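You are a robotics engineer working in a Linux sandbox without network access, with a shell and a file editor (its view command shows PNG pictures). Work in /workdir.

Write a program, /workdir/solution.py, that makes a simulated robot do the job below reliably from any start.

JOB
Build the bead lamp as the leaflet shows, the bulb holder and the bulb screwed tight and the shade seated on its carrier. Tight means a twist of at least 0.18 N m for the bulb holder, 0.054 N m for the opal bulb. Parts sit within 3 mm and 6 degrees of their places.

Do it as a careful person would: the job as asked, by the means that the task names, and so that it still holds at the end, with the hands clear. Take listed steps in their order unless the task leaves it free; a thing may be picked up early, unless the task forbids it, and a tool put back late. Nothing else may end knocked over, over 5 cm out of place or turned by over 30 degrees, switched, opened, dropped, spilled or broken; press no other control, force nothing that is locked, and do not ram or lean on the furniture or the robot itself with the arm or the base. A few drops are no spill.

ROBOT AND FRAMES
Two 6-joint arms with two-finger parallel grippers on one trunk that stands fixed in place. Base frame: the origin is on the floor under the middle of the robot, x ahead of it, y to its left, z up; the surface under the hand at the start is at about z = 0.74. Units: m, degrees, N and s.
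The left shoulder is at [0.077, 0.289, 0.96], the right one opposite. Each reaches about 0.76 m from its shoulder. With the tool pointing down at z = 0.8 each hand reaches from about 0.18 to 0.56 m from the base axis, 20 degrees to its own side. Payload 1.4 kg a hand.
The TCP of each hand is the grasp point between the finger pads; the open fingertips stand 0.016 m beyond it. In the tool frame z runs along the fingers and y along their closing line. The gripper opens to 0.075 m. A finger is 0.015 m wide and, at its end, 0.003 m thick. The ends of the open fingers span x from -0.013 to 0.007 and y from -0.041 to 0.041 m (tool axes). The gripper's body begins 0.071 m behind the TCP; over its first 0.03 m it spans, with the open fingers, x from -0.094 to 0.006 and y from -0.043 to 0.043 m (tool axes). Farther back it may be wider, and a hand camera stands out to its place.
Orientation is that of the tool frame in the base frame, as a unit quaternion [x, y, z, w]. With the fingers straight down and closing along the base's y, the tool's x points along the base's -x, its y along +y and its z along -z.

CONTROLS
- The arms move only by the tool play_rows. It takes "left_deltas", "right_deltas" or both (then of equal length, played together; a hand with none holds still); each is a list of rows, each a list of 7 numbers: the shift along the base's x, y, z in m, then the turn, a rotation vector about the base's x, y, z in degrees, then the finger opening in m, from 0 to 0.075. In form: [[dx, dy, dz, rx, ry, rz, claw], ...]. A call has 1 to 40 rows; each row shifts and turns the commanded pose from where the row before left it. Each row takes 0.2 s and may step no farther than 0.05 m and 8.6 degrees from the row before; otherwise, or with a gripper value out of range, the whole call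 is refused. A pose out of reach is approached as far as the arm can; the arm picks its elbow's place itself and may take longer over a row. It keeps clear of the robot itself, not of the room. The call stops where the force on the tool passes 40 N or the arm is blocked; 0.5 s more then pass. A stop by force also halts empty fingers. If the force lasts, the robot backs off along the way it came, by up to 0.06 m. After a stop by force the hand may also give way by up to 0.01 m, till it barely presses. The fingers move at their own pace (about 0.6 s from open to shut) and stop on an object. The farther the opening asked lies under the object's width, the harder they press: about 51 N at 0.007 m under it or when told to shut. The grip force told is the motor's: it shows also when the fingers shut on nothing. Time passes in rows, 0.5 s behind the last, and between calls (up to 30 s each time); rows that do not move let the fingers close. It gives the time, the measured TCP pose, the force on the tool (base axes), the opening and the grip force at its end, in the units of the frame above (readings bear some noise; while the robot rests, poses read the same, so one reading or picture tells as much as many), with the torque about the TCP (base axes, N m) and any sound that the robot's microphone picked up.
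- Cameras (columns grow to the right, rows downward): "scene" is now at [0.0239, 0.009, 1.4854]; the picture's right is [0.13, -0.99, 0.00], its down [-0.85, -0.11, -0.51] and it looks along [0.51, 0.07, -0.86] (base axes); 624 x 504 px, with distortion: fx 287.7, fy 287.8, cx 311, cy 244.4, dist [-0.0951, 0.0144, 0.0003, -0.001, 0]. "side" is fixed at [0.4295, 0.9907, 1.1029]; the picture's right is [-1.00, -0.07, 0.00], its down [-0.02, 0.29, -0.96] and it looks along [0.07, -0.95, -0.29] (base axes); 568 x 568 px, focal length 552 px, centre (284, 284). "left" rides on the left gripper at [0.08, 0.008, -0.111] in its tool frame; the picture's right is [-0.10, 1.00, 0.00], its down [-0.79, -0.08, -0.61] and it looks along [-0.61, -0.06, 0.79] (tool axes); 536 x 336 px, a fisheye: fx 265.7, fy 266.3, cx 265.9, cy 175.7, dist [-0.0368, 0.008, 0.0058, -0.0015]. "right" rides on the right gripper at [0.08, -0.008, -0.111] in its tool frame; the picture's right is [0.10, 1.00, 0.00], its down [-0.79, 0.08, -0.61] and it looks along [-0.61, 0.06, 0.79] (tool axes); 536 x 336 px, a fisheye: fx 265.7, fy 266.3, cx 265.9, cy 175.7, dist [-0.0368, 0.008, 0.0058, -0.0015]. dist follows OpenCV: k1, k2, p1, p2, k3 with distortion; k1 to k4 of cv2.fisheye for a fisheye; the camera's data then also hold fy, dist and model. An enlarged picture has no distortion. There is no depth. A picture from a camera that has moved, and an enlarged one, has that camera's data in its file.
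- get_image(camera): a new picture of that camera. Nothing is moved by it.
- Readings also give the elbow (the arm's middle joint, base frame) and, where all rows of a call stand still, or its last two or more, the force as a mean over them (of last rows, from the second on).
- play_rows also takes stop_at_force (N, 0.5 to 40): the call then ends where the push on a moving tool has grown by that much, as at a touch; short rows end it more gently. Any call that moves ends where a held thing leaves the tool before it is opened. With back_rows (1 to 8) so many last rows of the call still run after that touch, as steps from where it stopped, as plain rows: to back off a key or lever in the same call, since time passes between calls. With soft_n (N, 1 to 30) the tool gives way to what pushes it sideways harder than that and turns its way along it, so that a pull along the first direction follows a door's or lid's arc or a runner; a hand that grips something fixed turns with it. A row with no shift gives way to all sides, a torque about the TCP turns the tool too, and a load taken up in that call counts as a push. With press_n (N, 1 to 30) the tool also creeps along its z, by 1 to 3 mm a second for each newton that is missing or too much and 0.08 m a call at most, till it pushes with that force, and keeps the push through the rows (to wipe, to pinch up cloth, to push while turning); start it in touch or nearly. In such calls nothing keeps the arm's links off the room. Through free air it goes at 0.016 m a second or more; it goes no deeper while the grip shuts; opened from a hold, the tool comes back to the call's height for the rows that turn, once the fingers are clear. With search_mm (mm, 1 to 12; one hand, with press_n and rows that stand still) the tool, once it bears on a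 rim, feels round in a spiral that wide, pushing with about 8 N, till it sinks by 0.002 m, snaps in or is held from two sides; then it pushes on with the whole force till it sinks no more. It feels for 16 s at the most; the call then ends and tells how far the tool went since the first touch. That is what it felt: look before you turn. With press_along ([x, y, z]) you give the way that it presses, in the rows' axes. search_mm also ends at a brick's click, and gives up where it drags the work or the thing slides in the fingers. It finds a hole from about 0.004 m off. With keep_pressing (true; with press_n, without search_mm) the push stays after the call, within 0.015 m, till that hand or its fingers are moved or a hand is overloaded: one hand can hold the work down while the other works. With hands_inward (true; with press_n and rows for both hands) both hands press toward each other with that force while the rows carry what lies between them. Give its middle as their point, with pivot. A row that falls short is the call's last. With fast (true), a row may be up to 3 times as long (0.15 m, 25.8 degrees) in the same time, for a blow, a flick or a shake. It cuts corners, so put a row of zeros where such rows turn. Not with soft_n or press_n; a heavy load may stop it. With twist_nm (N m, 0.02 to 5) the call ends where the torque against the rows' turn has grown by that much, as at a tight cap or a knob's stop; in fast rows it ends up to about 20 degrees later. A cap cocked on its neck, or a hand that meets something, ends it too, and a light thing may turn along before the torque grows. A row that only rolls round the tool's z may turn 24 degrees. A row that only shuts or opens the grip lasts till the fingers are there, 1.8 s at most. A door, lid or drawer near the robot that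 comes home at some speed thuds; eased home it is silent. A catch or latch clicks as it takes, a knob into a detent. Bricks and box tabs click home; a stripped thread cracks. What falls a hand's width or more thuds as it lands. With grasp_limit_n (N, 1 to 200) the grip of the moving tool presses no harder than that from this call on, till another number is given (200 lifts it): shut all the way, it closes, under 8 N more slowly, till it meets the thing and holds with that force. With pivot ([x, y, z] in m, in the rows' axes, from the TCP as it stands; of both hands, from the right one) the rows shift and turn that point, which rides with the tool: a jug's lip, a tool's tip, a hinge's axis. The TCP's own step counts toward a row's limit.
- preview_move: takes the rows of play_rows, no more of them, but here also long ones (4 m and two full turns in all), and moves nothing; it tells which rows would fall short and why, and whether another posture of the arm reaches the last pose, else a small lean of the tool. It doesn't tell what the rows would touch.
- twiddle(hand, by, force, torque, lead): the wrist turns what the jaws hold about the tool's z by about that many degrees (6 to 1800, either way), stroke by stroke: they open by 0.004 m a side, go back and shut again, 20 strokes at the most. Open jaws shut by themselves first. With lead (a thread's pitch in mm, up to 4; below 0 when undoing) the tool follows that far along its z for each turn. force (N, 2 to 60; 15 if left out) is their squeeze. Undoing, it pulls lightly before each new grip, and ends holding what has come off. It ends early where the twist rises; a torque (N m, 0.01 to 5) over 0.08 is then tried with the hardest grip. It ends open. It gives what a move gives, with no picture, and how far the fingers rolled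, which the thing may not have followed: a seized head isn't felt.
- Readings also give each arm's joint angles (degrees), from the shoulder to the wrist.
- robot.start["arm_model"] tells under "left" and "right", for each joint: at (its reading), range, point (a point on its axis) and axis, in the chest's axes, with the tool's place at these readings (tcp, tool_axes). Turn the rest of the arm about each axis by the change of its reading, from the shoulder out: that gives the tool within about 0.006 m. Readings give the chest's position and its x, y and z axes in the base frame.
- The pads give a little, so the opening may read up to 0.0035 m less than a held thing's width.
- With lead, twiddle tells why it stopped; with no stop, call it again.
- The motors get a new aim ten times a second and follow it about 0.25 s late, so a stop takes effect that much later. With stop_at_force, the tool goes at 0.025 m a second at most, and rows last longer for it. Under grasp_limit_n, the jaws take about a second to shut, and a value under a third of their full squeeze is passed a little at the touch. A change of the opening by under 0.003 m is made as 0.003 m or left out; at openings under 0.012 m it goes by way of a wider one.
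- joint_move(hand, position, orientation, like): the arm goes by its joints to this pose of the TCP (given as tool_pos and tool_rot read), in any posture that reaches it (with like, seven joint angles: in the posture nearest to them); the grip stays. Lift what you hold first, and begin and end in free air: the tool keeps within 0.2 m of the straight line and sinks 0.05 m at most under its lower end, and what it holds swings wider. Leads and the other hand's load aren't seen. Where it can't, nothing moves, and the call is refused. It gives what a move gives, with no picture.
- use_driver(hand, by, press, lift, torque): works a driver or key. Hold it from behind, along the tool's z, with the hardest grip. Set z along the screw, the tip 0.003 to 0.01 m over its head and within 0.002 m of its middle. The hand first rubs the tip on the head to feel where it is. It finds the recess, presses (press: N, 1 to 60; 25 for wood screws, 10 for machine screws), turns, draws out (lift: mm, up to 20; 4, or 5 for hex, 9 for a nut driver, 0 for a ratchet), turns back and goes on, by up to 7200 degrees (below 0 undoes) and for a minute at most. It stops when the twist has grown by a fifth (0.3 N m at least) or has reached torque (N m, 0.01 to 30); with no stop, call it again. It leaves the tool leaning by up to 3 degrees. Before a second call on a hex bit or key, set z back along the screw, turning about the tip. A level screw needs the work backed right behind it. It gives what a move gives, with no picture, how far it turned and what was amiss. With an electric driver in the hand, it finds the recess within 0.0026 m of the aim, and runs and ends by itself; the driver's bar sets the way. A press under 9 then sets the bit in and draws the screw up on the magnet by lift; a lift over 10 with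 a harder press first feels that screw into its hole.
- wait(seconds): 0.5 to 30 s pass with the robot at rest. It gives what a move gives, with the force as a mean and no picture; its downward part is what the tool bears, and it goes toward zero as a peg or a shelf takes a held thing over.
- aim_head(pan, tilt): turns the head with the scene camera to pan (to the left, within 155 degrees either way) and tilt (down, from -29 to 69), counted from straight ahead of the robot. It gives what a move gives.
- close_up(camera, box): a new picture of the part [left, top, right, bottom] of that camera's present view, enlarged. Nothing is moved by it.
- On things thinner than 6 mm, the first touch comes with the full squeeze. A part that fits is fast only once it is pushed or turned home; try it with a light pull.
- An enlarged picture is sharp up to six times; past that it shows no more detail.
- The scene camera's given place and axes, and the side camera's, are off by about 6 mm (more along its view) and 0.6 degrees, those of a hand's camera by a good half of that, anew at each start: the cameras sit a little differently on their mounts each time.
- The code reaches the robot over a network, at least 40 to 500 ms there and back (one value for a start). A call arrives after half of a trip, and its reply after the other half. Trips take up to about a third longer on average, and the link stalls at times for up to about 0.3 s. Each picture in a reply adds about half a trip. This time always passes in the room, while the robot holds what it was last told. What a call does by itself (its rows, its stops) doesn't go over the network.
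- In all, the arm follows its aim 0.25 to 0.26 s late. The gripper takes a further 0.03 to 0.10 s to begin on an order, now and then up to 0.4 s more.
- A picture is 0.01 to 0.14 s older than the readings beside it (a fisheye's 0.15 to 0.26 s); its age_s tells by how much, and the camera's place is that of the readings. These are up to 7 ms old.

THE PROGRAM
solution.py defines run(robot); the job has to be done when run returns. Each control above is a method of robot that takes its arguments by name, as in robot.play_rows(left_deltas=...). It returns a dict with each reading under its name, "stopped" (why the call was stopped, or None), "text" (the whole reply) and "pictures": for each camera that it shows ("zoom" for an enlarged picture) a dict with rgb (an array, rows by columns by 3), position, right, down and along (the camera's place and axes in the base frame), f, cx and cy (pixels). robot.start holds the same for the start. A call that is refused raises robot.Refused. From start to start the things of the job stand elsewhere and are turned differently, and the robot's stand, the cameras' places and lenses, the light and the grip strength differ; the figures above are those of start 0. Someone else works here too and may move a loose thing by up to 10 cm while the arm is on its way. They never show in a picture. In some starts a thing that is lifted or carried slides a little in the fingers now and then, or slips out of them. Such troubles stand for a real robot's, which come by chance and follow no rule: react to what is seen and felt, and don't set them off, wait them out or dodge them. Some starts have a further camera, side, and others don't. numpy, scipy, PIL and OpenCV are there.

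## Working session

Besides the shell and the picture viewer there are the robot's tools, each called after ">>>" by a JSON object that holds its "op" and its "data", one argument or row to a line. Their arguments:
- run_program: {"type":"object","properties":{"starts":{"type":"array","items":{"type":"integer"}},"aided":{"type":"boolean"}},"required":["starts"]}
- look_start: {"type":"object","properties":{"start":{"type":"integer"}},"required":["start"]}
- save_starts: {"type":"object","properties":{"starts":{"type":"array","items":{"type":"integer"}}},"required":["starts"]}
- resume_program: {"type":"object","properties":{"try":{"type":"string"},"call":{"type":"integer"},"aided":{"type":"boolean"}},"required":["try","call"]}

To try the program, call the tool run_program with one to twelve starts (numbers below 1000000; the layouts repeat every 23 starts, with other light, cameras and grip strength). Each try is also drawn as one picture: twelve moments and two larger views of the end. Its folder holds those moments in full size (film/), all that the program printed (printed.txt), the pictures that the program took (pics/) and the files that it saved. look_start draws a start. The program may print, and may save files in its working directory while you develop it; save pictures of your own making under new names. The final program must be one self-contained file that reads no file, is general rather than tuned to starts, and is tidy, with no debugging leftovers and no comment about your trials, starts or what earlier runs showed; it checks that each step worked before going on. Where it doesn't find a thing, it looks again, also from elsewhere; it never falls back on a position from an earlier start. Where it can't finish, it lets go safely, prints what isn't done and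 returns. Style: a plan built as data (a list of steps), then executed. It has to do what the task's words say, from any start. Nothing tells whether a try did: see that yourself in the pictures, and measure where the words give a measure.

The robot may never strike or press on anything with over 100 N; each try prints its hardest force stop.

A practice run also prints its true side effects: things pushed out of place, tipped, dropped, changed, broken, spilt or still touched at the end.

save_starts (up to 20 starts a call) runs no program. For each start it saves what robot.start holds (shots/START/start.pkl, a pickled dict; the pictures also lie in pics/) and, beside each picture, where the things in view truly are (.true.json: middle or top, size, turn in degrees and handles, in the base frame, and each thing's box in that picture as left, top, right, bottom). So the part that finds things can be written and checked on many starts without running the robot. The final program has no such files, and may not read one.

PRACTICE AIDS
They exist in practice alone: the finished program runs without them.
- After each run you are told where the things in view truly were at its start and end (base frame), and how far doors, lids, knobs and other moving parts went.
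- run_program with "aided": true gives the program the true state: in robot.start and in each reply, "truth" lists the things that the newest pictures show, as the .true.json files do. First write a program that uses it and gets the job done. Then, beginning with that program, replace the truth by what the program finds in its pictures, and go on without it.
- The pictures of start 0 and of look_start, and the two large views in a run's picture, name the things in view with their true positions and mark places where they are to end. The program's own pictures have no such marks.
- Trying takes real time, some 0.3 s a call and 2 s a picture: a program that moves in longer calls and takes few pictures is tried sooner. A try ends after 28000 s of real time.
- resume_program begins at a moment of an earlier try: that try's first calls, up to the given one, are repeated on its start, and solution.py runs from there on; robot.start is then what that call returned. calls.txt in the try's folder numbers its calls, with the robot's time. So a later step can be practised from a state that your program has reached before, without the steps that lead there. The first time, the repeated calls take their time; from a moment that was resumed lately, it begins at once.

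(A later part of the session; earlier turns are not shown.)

>>> {"op": "run_program", "data": {
  "starts": [235,236,237,238,239,240,241,242,243,244,245,246],
  "aided": false
}}

```text
start 235: the program ran to its end; ended at 860 s after 533 calls; force stops 0; side effects: none; picture: runs/047_start235/film.png
truly, at the start (base frame, m): weighted lamp foot middle [0.463, 0.098, 0.825], turned -31.0 degrees; blue lamp bead middle [0.539, 0.269, 0.759], turned -180.0 degrees; cream lamp bead middle [0.35, 0.304, 0.756], turned -150.0 degrees; red lamp bead middle [0.446, 0.317, 0.754], turned 10.0 degrees; green lamp bead middle [0.594, 0.089, 0.752], turned 105.0 degrees; brass shade carrier middle [0.492, 0.568, 0.748], turned 96.0 degrees; coiled rope shade middle [0.525, -0.26, 0.806], turned 86.0 degrees; bulb holder middle [0.407, -0.045, 0.753], turned 150.0 degrees; opal bulb middle [0.351, -0.191, 0.757], turned -89.0 degrees; drilled bulb block middle [0.52, -0.08, 0.751], turned -90.0 degrees
truly, at the end (base frame, m): weighted lamp foot middle [0.335, 0.121, 0.825], turned -34.0 degrees; blue lamp bead middle [0.335, 0.121, 0.781], turned 147.0 degrees; cream lamp bead middle [0.335, 0.12, 0.816], turned 178.0 degrees; red lamp bead middle [0.335, 0.12, 0.847], turned -21.0 degrees; green lamp bead middle [0.335, 0.12, 0.874], turned 90.0 degrees; brass shade carrier middle [0.334, 0.121, 0.894], turned 0.0 degrees; coiled rope shade middle [0.336, 0.121, 0.955], turned 146.0 degrees; bulb holder middle [0.335, 0.121, 0.923], turned -159.0 degrees; opal bulb middle [0.335, 0.121, 0.962], turned -132.0 degrees
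The lamp is built.

start 236: the program ran to its end; ended at 1245 s after 576 calls; force stops 0; side effects: none; picture: runs/047_start236/film.png
truly, at the start (base frame, m): weighted lamp foot middle [0.45, 0.12, 0.825], turned -90.0 degrees; blue lamp bead middle [0.288, 0.27, 0.759], turned 71.0 degrees; cream lamp bead middle [0.404, 0.233, 0.756], turned -7.0 degrees; red lamp bead middle [0.564, 0.26, 0.754], turned -97.0 degrees; green lamp bead middle [0.327, 0.068, 0.752], turned -104.0 degrees; brass shade carrier middle [0.4, 0.512, 0.748], turned -142.0 degrees; coiled rope shade middle [0.562, -0.247, 0.806], turned 131.0 degrees; bulb holder middle [0.582, 0.069, 0.753], turned -178.0 degrees; opal bulb middle [0.556, -0.062, 0.757], turned 22.0 degrees; drilled bulb block middle [0.47, -0.03, 0.751], turned -90.0 degrees
truly, at the end (base frame, m): weighted lamp foot middle [0.294, -0.105, 0.825], turned -129.0 degrees; blue lamp bead middle [0.294, -0.105, 0.781], turned 40.0 degrees; cream lamp bead middle [0.294, -0.105, 0.816], turned -55.0 degrees; red lamp bead middle [0.294, -0.105, 0.847], turned -163.0 degrees; green lamp bead middle [0.293, -0.105, 0.874], turned -121.0 degrees; brass shade carrier middle [0.293, -0.105, 0.894], turned 149.0 degrees; coiled rope shade middle [0.294, -0.104, 0.955], turned 165.0 degrees; bulb holder middle [0.294, -0.105, 0.923], turned 47.0 degrees; opal bulb middle [0.294, -0.105, 0.962], turned 123.0 degrees
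The lamp is built.

start 237: the program ran to its end; ended at 1164 s after 656 calls; force stops 0; side effects: none; picture: runs/047_start237/film.png
truly, at the start (base frame, m): weighted lamp foot middle [0.593, 0.052, 0.825], turned -58.0 degrees; blue lamp bead middle [0.396, 0.17, 0.759], turned -17.0 degrees; cream lamp bead middle [0.543, 0.268, 0.756], turned -159.0 degrees; red lamp bead middle [0.549, 0.186, 0.754], turned -99.0 degrees; green lamp bead middle [0.44, 0.282, 0.752], turned -96.0 degrees; brass shade carrier middle [0.541, 0.444, 0.748], turned 130.0 degrees; coiled rope shade middle [0.514, -0.369, 0.806], turned -75.0 degrees; bulb holder middle [0.502, -0.101, 0.753], turned 62.0 degrees; opal bulb middle [0.75, -0.09, 0.757], turned -18.0 degrees; drilled bulb block middle [0.57, -0.13, 0.751], turned -90.0 degrees
truly, at the end (base frame, m): weighted lamp foot middle [0.381, 0.059, 0.825], turned -83.0 degrees; blue lamp bead middle [0.381, 0.058, 0.781], turned 1.0 degrees; cream lamp bead middle [0.381, 0.059, 0.816], turned 160.0 degrees; red lamp bead middle [0.381, 0.059, 0.847], turned -124.0 degrees; green lamp bead middle [0.381, 0.059, 0.874], turned -155.0 degrees; brass shade carrier middle [0.381, 0.059, 0.894], turned 93.0 degrees; coiled rope shade middle [0.381, 0.06, 0.955], turned -88.0 degrees; bulb holder middle [0.381, 0.059, 0.923], turned -177.0 degrees; opal bulb middle [0.381, 0.059, 0.962], turned -134.0 degrees
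Trouble: the foot slipped out of the fingers.
Trouble: the shade slipped out of the fingers.
The lamp is built.

start 238: the program ran to its end; ended at 1164 s after 646 calls; force stops 0; side effects: none; picture: runs/047_start238/film.png
truly, at the start (base frame, m): weighted lamp foot middle [0.513, 0.0, 0.825], turned 76.0 degrees; blue lamp bead middle [0.51, 0.248, 0.759], turned -88.0 degrees; cream lamp bead middle [0.532, 0.386, 0.756], turned -20.0 degrees; red lamp bead middle [0.387, 0.146, 0.754], turned -119.0 degrees; green lamp bead middle [0.419, -0.141, 0.752], turned 89.0 degrees; brass shade carrier middle [0.464, 0.541, 0.748], turned -11.0 degrees; coiled rope shade middle [0.432, -0.307, 0.806], turned -120.0 degrees; bulb holder middle [0.678, -0.358, 0.753], turned 22.0 degrees; opal bulb middle [0.688, -0.126, 0.757], turned 70.0 degrees; drilled bulb block middle [0.57, -0.13, 0.751], turned -90.0 degrees
truly, at the end (base frame, m): weighted lamp foot middle [0.372, -0.017, 0.825], turned 39.0 degrees; blue lamp bead middle [0.372, -0.018, 0.781], turned -154.0 degrees; cream lamp bead middle [0.373, -0.017, 0.816], turned -101.0 degrees; red lamp bead middle [0.373, -0.017, 0.847], turned -150.0 degrees; green lamp bead middle [0.372, -0.017, 0.874], turned 85.0 degrees; brass shade carrier middle [0.372, -0.017, 0.894], turned -95.0 degrees; coiled rope shade middle [0.373, -0.019, 0.955], turned -107.0 degrees; bulb holder middle [0.372, -0.017, 0.923], turned -49.0 degrees; opal bulb middle [0.372, -0.017, 0.962], turned 148.0 degrees
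The lamp is built.

start 239: the program ran to its end; ended at 1107 s after 604 calls; force stops 0; side effects: none; picture: runs/047_start239/film.png
truly, at the start (base frame, m): weighted lamp foot middle [0.463, 0.089, 0.825], turned -167.0 degrees; blue lamp bead middle [0.421, 0.331, 0.759], turned -101.0 degrees; cream lamp bead middle [0.594, 0.15, 0.756], turned -53.0 degrees; red lamp bead middle [0.317, 0.189, 0.754], turned -153.0 degrees; green lamp bead middle [0.445, 0.209, 0.752], turned 77.0 degrees; brass shade carrier middle [0.452, 0.54, 0.748], turned -120.0 degrees; coiled rope shade middle [0.407, -0.219, 0.806], turned 6.0 degrees; bulb holder middle [0.431, -0.044, 0.753], turned -88.0 degrees; opal bulb middle [0.656, 0.0, 0.757], turned 91.0 degrees; drilled bulb block middle [0.52, -0.08, 0.751], turned -90.0 degrees
truly, at the end (base frame, m): weighted lamp foot middle [0.339, 0.08, 0.825], turned -176.0 degrees; blue lamp bead middle [0.339, 0.079, 0.781], turned -134.0 degrees; cream lamp bead middle [0.339, 0.079, 0.816], turned -88.0 degrees; red lamp bead middle [0.339, 0.08, 0.847], turned -125.0 degrees; green lamp bead middle [0.34, 0.08, 0.874], turned 45.0 degrees; brass shade carrier middle [0.339, 0.08, 0.894], turned 178.0 degrees; coiled rope shade middle [0.34, 0.078, 0.955], turned 7.0 degrees; bulb holder middle [0.339, 0.08, 0.923], turned -146.0 degrees; opal bulb middle [0.339, 0.08, 0.962], turned 122.0 degrees
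Trouble: the foot is not where it was.
The lamp is built.

start 240: the program ran to its end; ended at 1015 s after 623 calls; force stops 0; side effects: none; picture: runs/047_start240/film.png
truly, at the start (base frame, m): weighted lamp foot middle [0.425, 0.159, 0.825], turned -172.0 degrees; blue lamp bead middle [0.292, 0.274, 0.759], turned 53.0 degrees; cream lamp bead middle [0.606, 0.317, 0.756], turned 151.0 degrees; red lamp bead middle [0.276, 0.169, 0.754], turned -96.0 degrees; green lamp bead middle [0.614, 0.215, 0.752], turned -151.0 degrees; brass shade carrier middle [0.375, 0.443, 0.748], turned 164.0 degrees; coiled rope shade middle [0.469, -0.215, 0.806], turned -50.0 degrees; bulb holder middle [0.539, 0.128, 0.753], turned 124.0 degrees; opal bulb middle [0.458, -0.091, 0.757], turned 82.0 degrees; drilled bulb block middle [0.563, -0.035, 0.751], turned -116.0 degrees
truly, at the end (base frame, m): weighted lamp foot middle [0.296, 0.022, 0.825], turned 156.0 degrees; blue lamp bead middle [0.296, 0.023, 0.781], turned 32.0 degrees; cream lamp bead middle [0.296, 0.023, 0.816], turned 99.0 degrees; red lamp bead middle [0.296, 0.022, 0.847], turned -116.0 degrees; green lamp bead middle [0.295, 0.022, 0.874], turned 168.0 degrees; brass shade carrier middle [0.296, 0.022, 0.894], turned 67.0 degrees; coiled rope shade middle [0.296, 0.022, 0.955], turned 7.0 degrees; bulb holder middle [0.296, 0.022, 0.923], turned 66.0 degrees; opal bulb middle [0.296, 0.022, 0.962], turned 52.0 degrees
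The lamp is built.

start 241: the program ran to its end; ended at 1038 s after 627 calls; force stops 0; side effects: none; picture: runs/047_start241/film.png
truly, at the start (base frame, m): weighted lamp foot middle [0.475, 0.134, 0.825], turned -179.0 degrees; blue lamp bead middle [0.277, 0.019, 0.759], turned 154.0 degrees; cream lamp bead middle [0.5, 0.265, 0.756], turned -10.0 degrees; red lamp bead middle [0.348, 0.211, 0.754], turned -18.0 degrees; green lamp bead middle [0.28, 0.36, 0.752], turned 148.0 degrees; brass shade carrier middle [0.447, 0.473, 0.748], turned 66.0 degrees; coiled rope shade middle [0.355, -0.337, 0.806], turned 130.0 degrees; bulb holder middle [0.387, -0.042, 0.753], turned -77.0 degrees; opal bulb middle [0.619, -0.059, 0.757], turned -70.0 degrees; drilled bulb block middle [0.47, -0.08, 0.751], turned -90.0 degrees; leaflet middle [0.76, 0.244, 0.873], turned -85.0 degrees
truly, at the end (base frame, m): weighted lamp foot middle [0.3, -0.122, 0.825], turned 108.0 degrees; blue lamp bead middle [0.3, -0.122, 0.781], turned 80.0 degrees; cream lamp bead middle [0.3, -0.122, 0.816], turned -110.0 degrees; red lamp bead middle [0.3, -0.123, 0.847], turned -106.0 degrees; green lamp bead middle [0.3, -0.122, 0.874], turned -33.0 degrees; brass shade carrier middle [0.3, -0.123, 0.894], turned -72.0 degrees; coiled rope shade middle [0.301, -0.122, 0.955], turned -156.0 degrees; bulb holder middle [0.3, -0.122, 0.923], turned 161.0 degrees; opal bulb middle [0.3, -0.122, 0.962], turned 111.0 degrees
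The lamp is built.

start 242: the program ran to its end; ended at 946 s after 564 calls; force stops 0; side effects: none; picture: runs/047_start242/film.png
truly, at the start (base frame, m): weighted lamp foot middle [0.446, 0.134, 0.825], turned -90.0 degrees; blue lamp bead middle [0.466, 0.277, 0.759], turned 60.0 degrees; cream lamp bead middle [0.46, 0.375, 0.756], turned 54.0 degrees; red lamp bead middle [0.643, 0.214, 0.754], turned -174.0 degrees; green lamp bead middle [0.316, 0.163, 0.752], turned -145.0 degrees; brass shade carrier middle [0.539, 0.569, 0.748], turned -58.0 degrees; coiled rope shade middle [0.499, -0.184, 0.806], turned -85.0 degrees; bulb holder middle [0.559, 0.216, 0.753], turned -37.0 degrees; opal bulb middle [0.67, 0.081, 0.757], turned 72.0 degrees; drilled bulb block middle [0.52, 0.02, 0.751], turned -90.0 degrees
truly, at the end (base frame, m): weighted lamp foot middle [0.336, -0.059, 0.825], turned -103.0 degrees; blue lamp bead middle [0.336, -0.06, 0.781], turned -1.0 degrees; cream lamp bead middle [0.336, -0.059, 0.816], turned -11.0 degrees; red lamp bead middle [0.336, -0.059, 0.847], turned 154.0 degrees; green lamp bead middle [0.336, -0.059, 0.874], turned -163.0 degrees; brass shade carrier middle [0.336, -0.058, 0.894], turned -109.0 degrees; coiled rope shade middle [0.337, -0.058, 0.955], turned -67.0 degrees; bulb holder middle [0.336, -0.059, 0.923], turned 154.0 degrees; opal bulb middle [0.336, -0.059, 0.962], turned 120.0 degrees
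The lamp is built.

start 243: the program ran to its end; ended at 1053 s after 659 calls; force stops 0; side effects: none; picture: runs/047_start243/film.png
truly, at the start (base frame, m): weighted lamp foot middle [0.518, 0.062, 0.825], turned -5.0 degrees; blue lamp bead middle [0.642, 0.109, 0.759], turned 100.0 degrees; cream lamp bead middle [0.389, 0.167, 0.756], turned 113.0 degrees; red lamp bead middle [0.418, 0.26, 0.754], turned 13.0 degrees; green lamp bead middle [0.715, 0.001, 0.752], turned 125.0 degrees; brass shade carrier middle [0.503, 0.472, 0.748], turned 62.0 degrees; coiled rope shade middle [0.567, -0.372, 0.806], turned -42.0 degrees; bulb holder middle [0.374, 0.059, 0.753], turned 155.0 degrees; opal bulb middle [0.383, -0.093, 0.757], turned 119.0 degrees; drilled bulb block middle [0.57, -0.18, 0.751], turned -90.0 degrees
truly, at the end (base frame, m): weighted lamp foot middle [0.389, -0.112, 0.825], turned -37.0 degrees; blue lamp bead middle [0.39, -0.113, 0.781], turned 52.0 degrees; cream lamp bead middle [0.389, -0.113, 0.816], turned 100.0 degrees; red lamp bead middle [0.389, -0.113, 0.847], turned -49.0 degrees; green lamp bead middle [0.389, -0.112, 0.874], turned 95.0 degrees; brass shade carrier middle [0.39, -0.112, 0.894], turned -1.0 degrees; coiled rope shade middle [0.39, -0.111, 0.955], turned 12.0 degrees; bulb holder middle [0.389, -0.112, 0.923], turned 87.0 degrees; opal bulb middle [0.389, -0.112, 0.962], turned -51.0 degrees
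The lamp is built.

start 244: the program ran to its end; ended at 974 s after 553 calls; force stops 0; side effects: none; picture: runs/047_start244/film.png
truly, at the start (base frame, m): weighted lamp foot middle [0.5, 0.12, 0.825], turned -90.0 degrees; blue lamp bead middle [0.331, 0.313, 0.759], turned -30.0 degrees; cream lamp bead middle [0.543, 0.309, 0.756], turned -61.0 degrees; red lamp bead middle [0.438, 0.229, 0.754], turned 82.0 degrees; green lamp bead middle [0.677, 0.235, 0.752], turned -174.0 degrees; brass shade carrier middle [0.461, 0.565, 0.748], turned -139.0 degrees; coiled rope shade middle [0.428, -0.191, 0.806], turned -176.0 degrees; bulb holder middle [0.41, -0.01, 0.753], turned 28.0 degrees; opal bulb middle [0.64, 0.03, 0.757], turned 49.0 degrees; drilled bulb block middle [0.52, -0.03, 0.751], turned -90.0 degrees
truly, at the end (base frame, m): weighted lamp foot middle [0.327, 0.116, 0.825], turned -124.0 degrees; blue lamp bead middle [0.327, 0.116, 0.781], turned -69.0 degrees; cream lamp bead middle [0.326, 0.115, 0.816], turned -100.0 degrees; red lamp bead middle [0.326, 0.116, 0.847], turned 56.0 degrees; green lamp bead middle [0.326, 0.116, 0.874], turned 130.0 degrees; brass shade carrier middle [0.326, 0.116, 0.894], turned -173.0 degrees; coiled rope shade middle [0.326, 0.115, 0.955], turned -159.0 degrees; bulb holder middle [0.327, 0.116, 0.923], turned -115.0 degrees; opal bulb middle [0.327, 0.116, 0.962], turned 100.0 degrees
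Trouble: the foot is not where it was.
The lamp is built.

start 245: the program ran to its end; ended at 909 s after 556 calls; force stops 0; side effects: none; picture: runs/047_start245/film.png
truly, at the start (base frame, m): weighted lamp foot middle [0.305, -0.124, 0.825], turned 96.0 degrees; blue lamp bead middle [0.398, 0.149, 0.759], turned 19.0 degrees; cream lamp bead middle [0.425, 0.256, 0.756], turned 30.0 degrees; red lamp bead middle [0.538, 0.093, 0.754], turned -107.0 degrees; green lamp bead middle [0.275, 0.22, 0.752], turned 133.0 degrees; brass shade carrier middle [0.375, 0.438, 0.748], turned -108.0 degrees; coiled rope shade middle [0.493, -0.354, 0.806], turned 19.0 degrees; bulb holder middle [0.341, 0.012, 0.753], turned 70.0 degrees; opal bulb middle [0.507, -0.018, 0.757], turned 157.0 degrees; drilled bulb block middle [0.47, -0.13, 0.751], turned -90.0 degrees
truly, at the end (base frame, m): weighted lamp foot middle [0.305, -0.125, 0.825], turned 95.0 degrees; blue lamp bead middle [0.305, -0.125, 0.781], turned -10.0 degrees; cream lamp bead middle [0.305, -0.124, 0.816], turned -31.0 degrees; red lamp bead middle [0.305, -0.125, 0.847], turned -136.0 degrees; green lamp bead middle [0.305, -0.125, 0.874], turned 87.0 degrees; brass shade carrier middle [0.305, -0.125, 0.894], turned 148.0 degrees; coiled rope shade middle [0.306, -0.123, 0.955], turned 57.0 degrees; bulb holder middle [0.305, -0.125, 0.923], turned 77.0 degrees; opal bulb middle [0.305, -0.125, 0.962], turned 175.0 degrees
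The lamp is built.

start 246: the program ran to its end; ended at 1144 s after 610 calls; force stops 0; side effects: none; picture: runs/047_start246/film.png
truly, at the start (base frame, m): weighted lamp foot middle [0.537, 0.055, 0.825], turned -123.0 degrees; blue lamp bead middle [0.362, 0.14, 0.759], turned -105.0 degrees; cream lamp bead middle [0.429, -0.205, 0.756], turned 61.0 degrees; red lamp bead middle [0.445, 0.213, 0.754], turned 84.0 degrees; green lamp bead middle [0.342, 0.056, 0.752], turned -24.0 degrees; brass shade carrier middle [0.503, 0.366, 0.748], turned -91.0 degrees; coiled rope shade middle [0.482, -0.377, 0.806], turned -144.0 degrees; bulb holder middle [0.317, -0.038, 0.753], turned -124.0 degrees; opal bulb middle [0.531, -0.112, 0.764], turned 141.0 degrees; drilled bulb block middle [0.561, -0.148, 0.751], turned -125.0 degrees
truly, at the end (base frame, m): weighted lamp foot middle [0.341, -0.075, 0.825], turned -167.0 degrees; blue lamp bead middle [0.34, -0.076, 0.781], turned -133.0 degrees; cream lamp bead middle [0.34, -0.076, 0.816], turned 79.0 degrees; red lamp bead middle [0.34, -0.076, 0.847], turned 27.0 degrees; green lamp bead middle [0.34, -0.075, 0.874], turned -36.0 degrees; brass shade carrier middle [0.34, -0.076, 0.894], turned 152.0 degrees; coiled rope shade middle [0.341, -0.075, 0.955], turned -95.0 degrees; bulb holder middle [0.341, -0.075, 0.923], turned -166.0 degrees; opal bulb middle [0.341, -0.075, 0.962], turned 180.0 degrees
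The lamp is built.
```

```bash
cd /workdir && md5sum solution.py && wc -l solution.py && ls runs | tail -15
```

```text
c35a3bba77aaca7a8c5bd7750f5ec5e7  solution.py
2425 solution.py
046_start217
046_start220
046_start222
047_start235
047_start236
047_start237
047_start238
047_start239
047_start240
047_start241
047_start242
047_start243
047_start244
047_start245
047_start246
```

View /workdir/runs/047_start237/film.png

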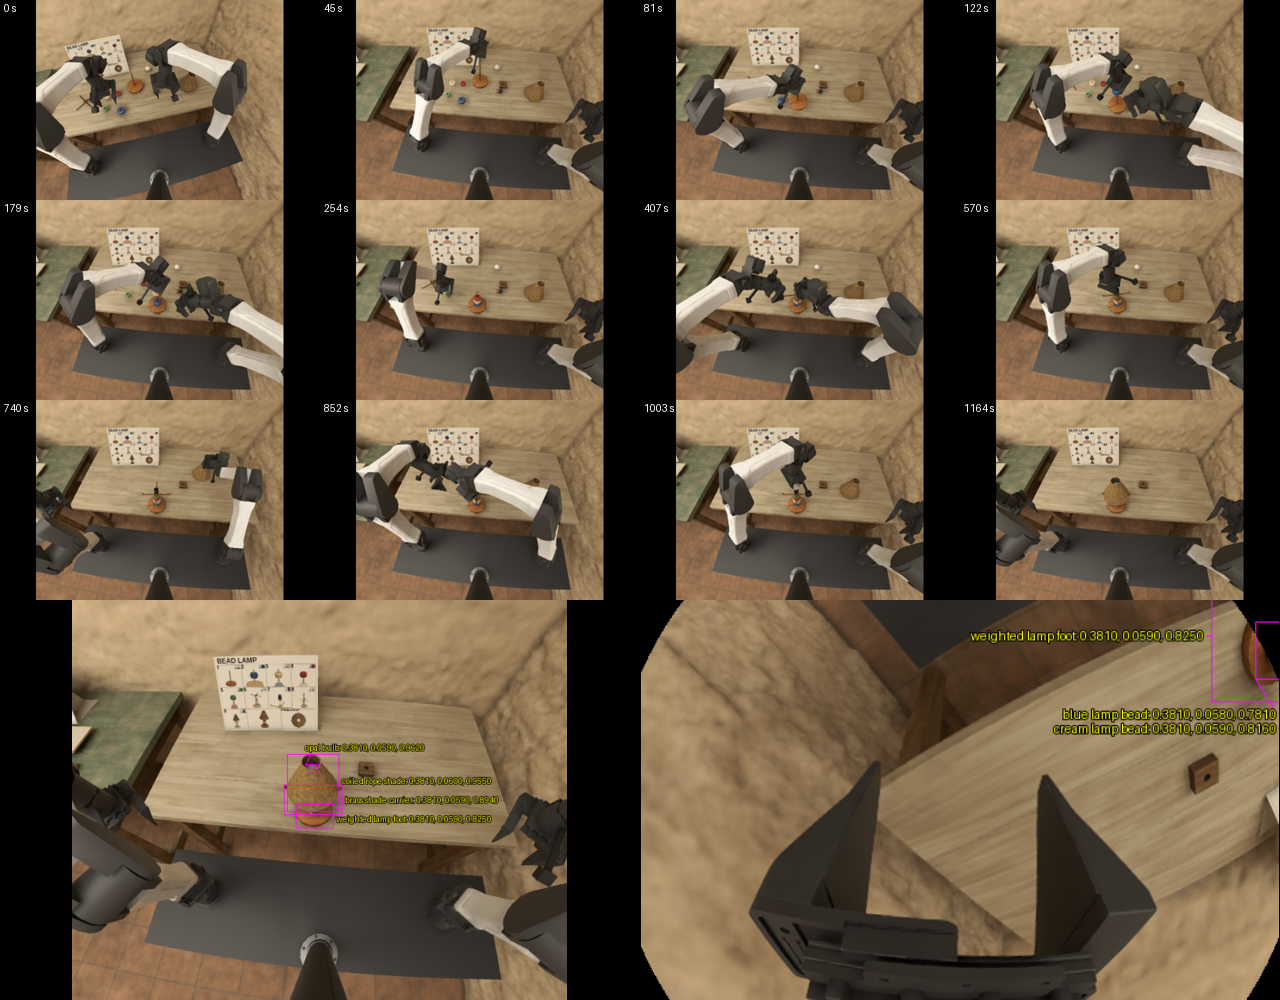

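>>> {"op": "run_program", "data": {
  "starts": [247,248,249,250,251,252,253,254,255,256,257,258]
}}

```text
start 247: the program ran to its end; ended at 1017 s after 590 calls; force stops 0; side effects: none; picture: runs/048_start247/film.png
truly, at the start (base frame, m): weighted lamp foot middle [0.291, -0.116, 0.825], turned 162.0 degrees; blue lamp bead middle [0.304, 0.03, 0.759], turned -4.0 degrees; cream lamp bead middle [0.394, 0.077, 0.756], turned -128.0 degrees; red lamp bead middle [0.222, 0.075, 0.754], turned 86.0 degrees; green lamp bead middle [0.478, -0.116, 0.752], turned 104.0 degrees; brass shade carrier middle [0.422, 0.316, 0.748], turned -161.0 degrees; coiled rope shade middle [0.424, -0.458, 0.806], turned 115.0 degrees; bulb holder middle [0.427, -0.014, 0.753], turned 178.0 degrees; opal bulb middle [0.58, -0.199, 0.757], turned -14.0 degrees; drilled bulb block middle [0.42, -0.28, 0.751], turned -90.0 degrees
truly, at the end (base frame, m): weighted lamp foot middle [0.29, -0.118, 0.825], turned 158.0 degrees; blue lamp bead middle [0.29, -0.117, 0.781], turned -24.0 degrees; cream lamp bead middle [0.29, -0.117, 0.816], turned -124.0 degrees; red lamp bead middle [0.29, -0.117, 0.847], turned 51.0 degrees; green lamp bead middle [0.29, -0.117, 0.874], turned 114.0 degrees; brass shade carrier middle [0.29, -0.118, 0.894], turned 163.0 degrees; coiled rope shade middle [0.29, -0.118, 0.955], turned 179.0 degrees; bulb holder middle [0.29, -0.118, 0.923], turned 45.0 degrees; opal bulb middle [0.29, -0.118, 0.962], turned -66.0 degrees; drilled bulb block middle [0.42, -0.28, 0.751], turned -90.0 degrees
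Trouble: the cream slipped out of the fingers.
Trouble: the cream slipped out of the fingers.
The lamp is built.

start 248: the program ran to its end; ended at 1130 s after 649 calls; force stops 0; side effects: none; picture: runs/048_start248/film.png
truly, at the start (base frame, m): weighted lamp foot middle [0.467, 0.113, 0.825], turned -85.0 degrees; blue lamp bead middle [0.308, 0.101, 0.759], turned -130.0 degrees; cream lamp bead middle [0.584, 0.15, 0.756], turned -174.0 degrees; red lamp bead middle [0.349, 0.206, 0.754], turned 18.0 degrees; green lamp bead middle [0.431, -0.07, 0.752], turned 72.0 degrees; brass shade carrier middle [0.411, 0.467, 0.748], turned 32.0 degrees; coiled rope shade middle [0.555, -0.233, 0.806], turned 79.0 degrees; bulb holder middle [0.328, -0.08, 0.753], turned 67.0 degrees; opal bulb middle [0.626, -0.018, 0.757], turned 50.0 degrees; drilled bulb block middle [0.52, -0.08, 0.751], turned -90.0 degrees; leaflet middle [0.672, 0.444, 0.873], turned -90.0 degrees
truly, at the end (base frame, m): weighted lamp foot middle [0.338, 0.083, 0.825], turned -95.0 degrees; blue lamp bead middle [0.338, 0.083, 0.781], turned -143.0 degrees; cream lamp bead middle [0.338, 0.083, 0.816], turned 129.0 degrees; red lamp bead middle [0.338, 0.084, 0.847], turned -8.0 degrees; green lamp bead middle [0.338, 0.084, 0.874], turned 91.0 degrees; brass shade carrier middle [0.338, 0.083, 0.894], turned -12.0 degrees; coiled rope shade middle [0.337, 0.084, 0.955], turned 135.0 degrees; bulb holder middle [0.338, 0.083, 0.923], turned -177.0 degrees; opal bulb middle [0.338, 0.083, 0.962], turned 142.0 degrees
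Trouble: the foot is not where it was.
The lamp is built.

start 249: the program ran to its end; ended at 1032 s after 689 calls; force stops 0; side effects: none; picture: runs/048_start249/film.png
truly, at the start (base frame, m): weighted lamp foot middle [0.487, 0.048, 0.825], turned 28.0 degrees; blue lamp bead middle [0.269, 0.14, 0.759], turned 157.0 degrees; cream lamp bead middle [0.309, 0.317, 0.756], turned 81.0 degrees; red lamp bead middle [0.37, 0.181, 0.754], turned -72.0 degrees; green lamp bead middle [0.528, 0.198, 0.752], turned 53.0 degrees; brass shade carrier middle [0.376, 0.504, 0.748], turned 53.0 degrees; coiled rope shade middle [0.265, -0.199, 0.806], turned -6.0 degrees; bulb holder middle [0.308, -0.053, 0.753], turned 32.0 degrees; opal bulb middle [0.554, -0.14, 0.757], turned 152.0 degrees; drilled bulb block middle [0.47, -0.13, 0.751], turned -90.0 degrees; leaflet middle [0.707, 0.335, 0.873], turned -87.0 degrees
truly, at the end (base frame, m): weighted lamp foot middle [0.296, 0.014, 0.825], turned -2.0 degrees; blue lamp bead middle [0.296, 0.015, 0.781], turned 121.0 degrees; cream lamp bead middle [0.295, 0.014, 0.816], turned -30.0 degrees; red lamp bead middle [0.296, 0.015, 0.847], turned -123.0 degrees; green lamp bead middle [0.295, 0.014, 0.874], turned -1.0 degrees; brass shade carrier middle [0.296, 0.014, 0.894], turned -34.0 degrees; coiled rope shade middle [0.295, 0.014, 0.955], turned -23.0 degrees; bulb holder middle [0.296, 0.014, 0.923], turned -133.0 degrees; opal bulb middle [0.296, 0.014, 0.962], turned -103.0 degrees
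Trouble: the holder is not where it was.
Trouble: the fingers missed the shade.
The lamp is built.

start 250: the program ran to its end; ended at 1018 s after 675 calls; force stops 0; side effects: none; picture: runs/048_start250/film.png
truly, at the start (base frame, m): weighted lamp foot middle [0.424, 0.224, 0.825], turned 112.0 degrees; blue lamp bead middle [0.275, 0.094, 0.759], turned 114.0 degrees; cream lamp bead middle [0.524, 0.069, 0.756], turned -146.0 degrees; red lamp bead middle [0.576, 0.153, 0.754], turned -39.0 degrees; green lamp bead middle [0.581, 0.249, 0.752], turned -51.0 degrees; brass shade carrier middle [0.495, 0.59, 0.748], turned -46.0 degrees; coiled rope shade middle [0.44, -0.261, 0.806], turned -55.0 degrees; bulb holder middle [0.355, 0.039, 0.753], turned -52.0 degrees; opal bulb middle [0.386, -0.053, 0.757], turned 64.0 degrees; drilled bulb block middle [0.47, -0.03, 0.751], turned -90.0 degrees
truly, at the end (base frame, m): weighted lamp foot middle [0.285, -0.115, 0.825], turned 51.0 degrees; blue lamp bead middle [0.285, -0.116, 0.781], turned 90.0 degrees; cream lamp bead middle [0.285, -0.115, 0.816], turned -176.0 degrees; red lamp bead middle [0.285, -0.116, 0.847], turned -82.0 degrees; green lamp bead middle [0.286, -0.116, 0.874], turned -116.0 degrees; brass shade carrier middle [0.286, -0.116, 0.894], turned -94.0 degrees; coiled rope shade middle [0.286, -0.114, 0.955], turned -30.0 degrees; bulb holder middle [0.285, -0.115, 0.923], turned -164.0 degrees; opal bulb middle [0.285, -0.115, 0.962], turned -70.0 degrees
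Trouble: the foot is not where it was.
The lamp is built.

start 251: the program ran to its end; ended at 1000 s after 637 calls; force stops 0; side effects: none; picture: runs/048_start251/film.png
truly, at the start (base frame, m): weighted lamp foot middle [0.446, 0.108, 0.825], turned -90.0 degrees; blue lamp bead middle [0.322, 0.038, 0.759], turned -18.0 degrees; cream lamp bead middle [0.302, 0.28, 0.756], turned 178.0 degrees; red lamp bead middle [0.498, 0.294, 0.754], turned 103.0 degrees; green lamp bead middle [0.477, 0.223, 0.752], turned -93.0 degrees; brass shade carrier middle [0.373, 0.543, 0.748], turned 159.0 degrees; coiled rope shade middle [0.379, -0.259, 0.806], turned 115.0 degrees; bulb holder middle [0.6, 0.022, 0.753], turned -125.0 degrees; opal bulb middle [0.258, -0.105, 0.757], turned 133.0 degrees; drilled bulb block middle [0.47, -0.03, 0.751], turned -90.0 degrees
truly, at the end (base frame, m): weighted lamp foot middle [0.296, 0.152, 0.825], turned -93.0 degrees; blue lamp bead middle [0.296, 0.152, 0.781], turned 8.0 degrees; cream lamp bead middle [0.296, 0.152, 0.816], turned 176.0 degrees; red lamp bead middle [0.296, 0.152, 0.847], turned 54.0 degrees; green lamp bead middle [0.296, 0.152, 0.874], turned -109.0 degrees; brass shade carrier middle [0.296, 0.152, 0.894], turned 118.0 degrees; coiled rope shade middle [0.296, 0.153, 0.955], turned 149.0 degrees; bulb holder middle [0.296, 0.152, 0.923], turned -154.0 degrees; opal bulb middle [0.296, 0.152, 0.962], turned -149.0 degrees
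Trouble: the blue is not where it was.
The lamp is built.

start 252: the program ran to its end; ended at 941 s after 616 calls; force stops 0; side effects: none; picture: runs/048_start252/film.png
truly, at the start (base frame, m): weighted lamp foot middle [0.465, 0.106, 0.825], turned 92.0 degrees; blue lamp bead middle [0.345, 0.25, 0.759], turned -114.0 degrees; cream lamp bead middle [0.645, 0.134, 0.756], turned 52.0 degrees; red lamp bead middle [0.309, 0.064, 0.754], turned 171.0 degrees; green lamp bead middle [0.308, -0.055, 0.752], turned 91.0 degrees; brass shade carrier middle [0.444, 0.47, 0.748], turned 23.0 degrees; coiled rope shade middle [0.654, -0.248, 0.806], turned 102.0 degrees; bulb holder middle [0.353, -0.174, 0.753], turned -176.0 degrees; opal bulb middle [0.622, 0.029, 0.757], turned 32.0 degrees; drilled bulb block middle [0.52, -0.08, 0.751], turned -90.0 degrees
truly, at the end (base frame, m): weighted lamp foot middle [0.333, 0.07, 0.825], turned 74.0 degrees; blue lamp bead middle [0.333, 0.07, 0.781], turned -145.0 degrees; cream lamp bead middle [0.334, 0.07, 0.816], turned 20.0 degrees; red lamp bead middle [0.333, 0.07, 0.847], turned 169.0 degrees; green lamp bead middle [0.333, 0.07, 0.874], turned 104.0 degrees; brass shade carrier middle [0.333, 0.07, 0.894], turned -76.0 degrees; coiled rope shade middle [0.334, 0.07, 0.955], turned 157.0 degrees; bulb holder middle [0.333, 0.07, 0.923], turned -164.0 degrees; opal bulb middle [0.333, 0.07, 0.962], turned 84.0 degrees
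The lamp is built.

start 253: the program ran to its end; ended at 1201 s after 628 calls; force stops 0; side effects: none; picture: runs/048_start253/film.png
truly, at the start (base frame, m): weighted lamp foot middle [0.561, 0.004, 0.825], turned 55.0 degrees; blue lamp bead middle [0.383, 0.142, 0.759], turned 161.0 degrees; cream lamp bead middle [0.41, 0.046, 0.756], turned -107.0 degrees; red lamp bead middle [0.645, 0.151, 0.754], turned 28.0 degrees; green lamp bead middle [0.429, 0.227, 0.752], turned 80.0 degrees; brass shade carrier middle [0.385, 0.379, 0.748], turned -7.0 degrees; coiled rope shade middle [0.332, -0.139, 0.806], turned 79.0 degrees; bulb holder middle [0.293, 0.142, 0.753], turned 37.0 degrees; opal bulb middle [0.609, -0.236, 0.757], turned -102.0 degrees; drilled bulb block middle [0.52, -0.18, 0.751], turned -90.0 degrees
truly, at the end (base frame, m): weighted lamp foot middle [0.336, -0.082, 0.825], turned 8.0 degrees; blue lamp bead middle [0.336, -0.082, 0.781], turned 118.0 degrees; cream lamp bead middle [0.336, -0.082, 0.816], turned -122.0 degrees; red lamp bead middle [0.337, -0.083, 0.847], turned -19.0 degrees; green lamp bead middle [0.336, -0.082, 0.874], turned 18.0 degrees; brass shade carrier middle [0.336, -0.082, 0.894], turned -108.0 degrees; coiled rope shade middle [0.337, -0.082, 0.955], turned 108.0 degrees; bulb holder middle [0.336, -0.082, 0.923], turned 59.0 degrees; opal bulb middle [0.336, -0.082, 0.962], turned 107.0 degrees
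Trouble: the red is not where it was.
Trouble: the carrier slipped out of the fingers.
The lamp is built.

start 254: the program ran to its end; ended at 1078 s after 605 calls; force stops 0; side effects: none; picture: runs/048_start254/film.png
truly, at the start (base frame, m): weighted lamp foot middle [0.34, -0.108, 0.825], turned 94.0 degrees; blue lamp bead middle [0.385, 0.278, 0.759], turned -54.0 degrees; cream lamp bead middle [0.496, 0.019, 0.756], turned -74.0 degrees; red lamp bead middle [0.374, 0.042, 0.754], turned -132.0 degrees; green lamp bead middle [0.28, 0.031, 0.752], turned 54.0 degrees; brass shade carrier middle [0.415, 0.486, 0.748], turned -166.0 degrees; coiled rope shade middle [0.533, -0.38, 0.806], turned 120.0 degrees; bulb holder middle [0.489, 0.092, 0.753], turned 20.0 degrees; opal bulb middle [0.469, -0.099, 0.765], turned 108.0 degrees; drilled bulb block middle [0.463, -0.147, 0.751], turned -100.0 degrees
truly, at the end (base frame, m): weighted lamp foot middle [0.34, -0.108, 0.825], turned 92.0 degrees; blue lamp bead middle [0.34, -0.108, 0.781], turned -118.0 degrees; cream lamp bead middle [0.34, -0.108, 0.816], turned -108.0 degrees; red lamp bead middle [0.339, -0.108, 0.847], turned -136.0 degrees; green lamp bead middle [0.339, -0.108, 0.874], turned 7.0 degrees; brass shade carrier middle [0.34, -0.108, 0.894], turned 87.0 degrees; coiled rope shade middle [0.339, -0.106, 0.955], turned 159.0 degrees; bulb holder middle [0.34, -0.108, 0.923], turned 158.0 degrees; opal bulb middle [0.34, -0.108, 0.962], turned 90.0 degrees; drilled bulb block middle [0.463, -0.147, 0.751], turned -100.0 degrees
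Trouble: the holder is not where it was.
The lamp is built.

start 255: the program ran to its end; ended at 1193 s after 704 calls; force stops 0; side effects: none; picture: runs/048_start255/film.png
truly, at the start (base frame, m): weighted lamp foot middle [0.574, 0.014, 0.825], turned -63.0 degrees; blue lamp bead middle [0.408, 0.135, 0.759], turned 105.0 degrees; cream lamp bead middle [0.505, 0.212, 0.756], turned -119.0 degrees; red lamp bead middle [0.618, 0.197, 0.754], turned -54.0 degrees; green lamp bead middle [0.396, 0.047, 0.752], turned 124.0 degrees; brass shade carrier middle [0.422, 0.38, 0.748], turned 11.0 degrees; coiled rope shade middle [0.441, -0.315, 0.806], turned -163.0 degrees; bulb holder middle [0.349, -0.049, 0.753], turned -152.0 degrees; opal bulb middle [0.747, -0.127, 0.757], turned 142.0 degrees; drilled bulb block middle [0.57, -0.13, 0.751], turned -90.0 degrees
truly, at the end (base frame, m): weighted lamp foot middle [0.375, -0.108, 0.825], turned -94.0 degrees; blue lamp bead middle [0.375, -0.108, 0.781], turned 80.0 degrees; cream lamp bead middle [0.375, -0.108, 0.816], turned -152.0 degrees; red lamp bead middle [0.375, -0.108, 0.847], turned -90.0 degrees; green lamp bead middle [0.375, -0.107, 0.874], turned 103.0 degrees; brass shade carrier middle [0.375, -0.107, 0.894], turned -94.0 degrees; coiled rope shade middle [0.376, -0.107, 0.955], turned -162.0 degrees; bulb holder middle [0.375, -0.108, 0.923], turned 174.0 degrees; opal bulb middle [0.375, -0.108, 0.962], turned 107.0 degrees
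Trouble: the lamp is not where it was.
The lamp is built.

start 256: the program ran to its end; ended at 1031 s after 594 calls; force stops 0; side effects: none; picture: runs/048_start256/film.png
truly, at the start (base frame, m): weighted lamp foot middle [0.495, 0.123, 0.825], turned 175.0 degrees; blue lamp bead middle [0.37, 0.364, 0.759], turned -16.0 degrees; cream lamp bead middle [0.457, 0.252, 0.756], turned -97.0 degrees; red lamp bead middle [0.284, 0.201, 0.754], turned -145.0 degrees; green lamp bead middle [0.536, 0.312, 0.752], turned -123.0 degrees; brass shade carrier middle [0.415, 0.577, 0.748], turned 116.0 degrees; coiled rope shade middle [0.527, -0.219, 0.806], turned 41.0 degrees; bulb holder middle [0.36, 0.148, 0.753], turned -136.0 degrees; opal bulb middle [0.297, -0.142, 0.757], turned -44.0 degrees; drilled bulb block middle [0.47, -0.03, 0.751], turned -90.0 degrees
truly, at the end (base frame, m): weighted lamp foot middle [0.307, 0.026, 0.825], turned 143.0 degrees; blue lamp bead middle [0.307, 0.027, 0.781], turned -87.0 degrees; cream lamp bead middle [0.307, 0.026, 0.816], turned -147.0 degrees; red lamp bead middle [0.308, 0.026, 0.847], turned -178.0 degrees; green lamp bead middle [0.308, 0.026, 0.874], turned -174.0 degrees; brass shade carrier middle [0.308, 0.026, 0.894], turned -5.0 degrees; coiled rope shade middle [0.308, 0.027, 0.955], turned 80.0 degrees; bulb holder middle [0.307, 0.026, 0.923], turned 63.0 degrees; opal bulb middle [0.307, 0.026, 0.962], turned 87.0 degrees
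The lamp is built.

start 257: the program ran to its end; ended at 1157 s after 693 calls; force stops 0; side effects: none; picture: runs/048_start257/film.png
truly, at the start (base frame, m): weighted lamp foot middle [0.613, 0.02, 0.825], turned 29.0 degrees; blue lamp bead middle [0.378, 0.028, 0.759], turned -100.0 degrees; cream lamp bead middle [0.486, 0.201, 0.756], turned 135.0 degrees; red lamp bead middle [0.57, 0.253, 0.754], turned 109.0 degrees; green lamp bead middle [0.405, 0.158, 0.752], turned 71.0 degrees; brass shade carrier middle [0.465, 0.396, 0.748], turned 175.0 degrees; coiled rope shade middle [0.439, -0.233, 0.806], turned -86.0 degrees; bulb holder middle [0.456, -0.005, 0.753], turned -80.0 degrees; opal bulb middle [0.666, -0.169, 0.757], turned -168.0 degrees; drilled bulb block middle [0.57, -0.18, 0.751], turned -90.0 degrees
truly, at the end (base frame, m): weighted lamp foot middle [0.382, -0.114, 0.825], turned -3.0 degrees; blue lamp bead middle [0.382, -0.114, 0.781], turned -118.0 degrees; cream lamp bead middle [0.383, -0.114, 0.816], turned 99.0 degrees; red lamp bead middle [0.382, -0.114, 0.847], turned 43.0 degrees; green lamp bead middle [0.383, -0.114, 0.874], turned 38.0 degrees; brass shade carrier middle [0.382, -0.114, 0.894], turned 70.0 degrees; coiled rope shade middle [0.382, -0.113, 0.955], turned -72.0 degrees; bulb holder middle [0.382, -0.114, 0.923], turned -163.0 degrees; opal bulb middle [0.382, -0.114, 0.962], turned 107.0 degrees
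The lamp is built.

start 258: the program ran to its end; ended at 915 s after 523 calls; force stops 0; side effects: none; picture: runs/048_start258/film.png
truly, at the start (base frame, m): weighted lamp foot middle [0.463, 0.098, 0.825], turned -30.0 degrees; blue lamp bead middle [0.539, 0.269, 0.759], turned -180.0 degrees; cream lamp bead middle [0.35, 0.305, 0.756], turned -150.0 degrees; red lamp bead middle [0.446, 0.317, 0.754], turned 10.0 degrees; green lamp bead middle [0.593, 0.089, 0.752], turned 105.0 degrees; brass shade carrier middle [0.491, 0.568, 0.748], turned 96.0 degrees; coiled rope shade middle [0.526, -0.26, 0.806], turned 86.0 degrees; bulb holder middle [0.407, -0.045, 0.753], turned 150.0 degrees; opal bulb middle [0.351, -0.191, 0.757], turned -89.0 degrees; drilled bulb block middle [0.52, -0.08, 0.751], turned -90.0 degrees
truly, at the end (base frame, m): weighted lamp foot middle [0.338, 0.123, 0.825], turned -38.0 degrees; blue lamp bead middle [0.337, 0.123, 0.781], turned 137.0 degrees; cream lamp bead middle [0.338, 0.123, 0.816], turned 167.0 degrees; red lamp bead middle [0.337, 0.124, 0.847], turned -33.0 degrees; green lamp bead middle [0.337, 0.123, 0.874], turned 76.0 degrees; brass shade carrier middle [0.338, 0.124, 0.894], turned 16.0 degrees; coiled rope shade middle [0.338, 0.124, 0.955], turned 150.0 degrees; bulb holder middle [0.338, 0.123, 0.923], turned -177.0 degrees; opal bulb middle [0.338, 0.123, 0.962], turned -131.0 degrees
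The lamp is built.
```

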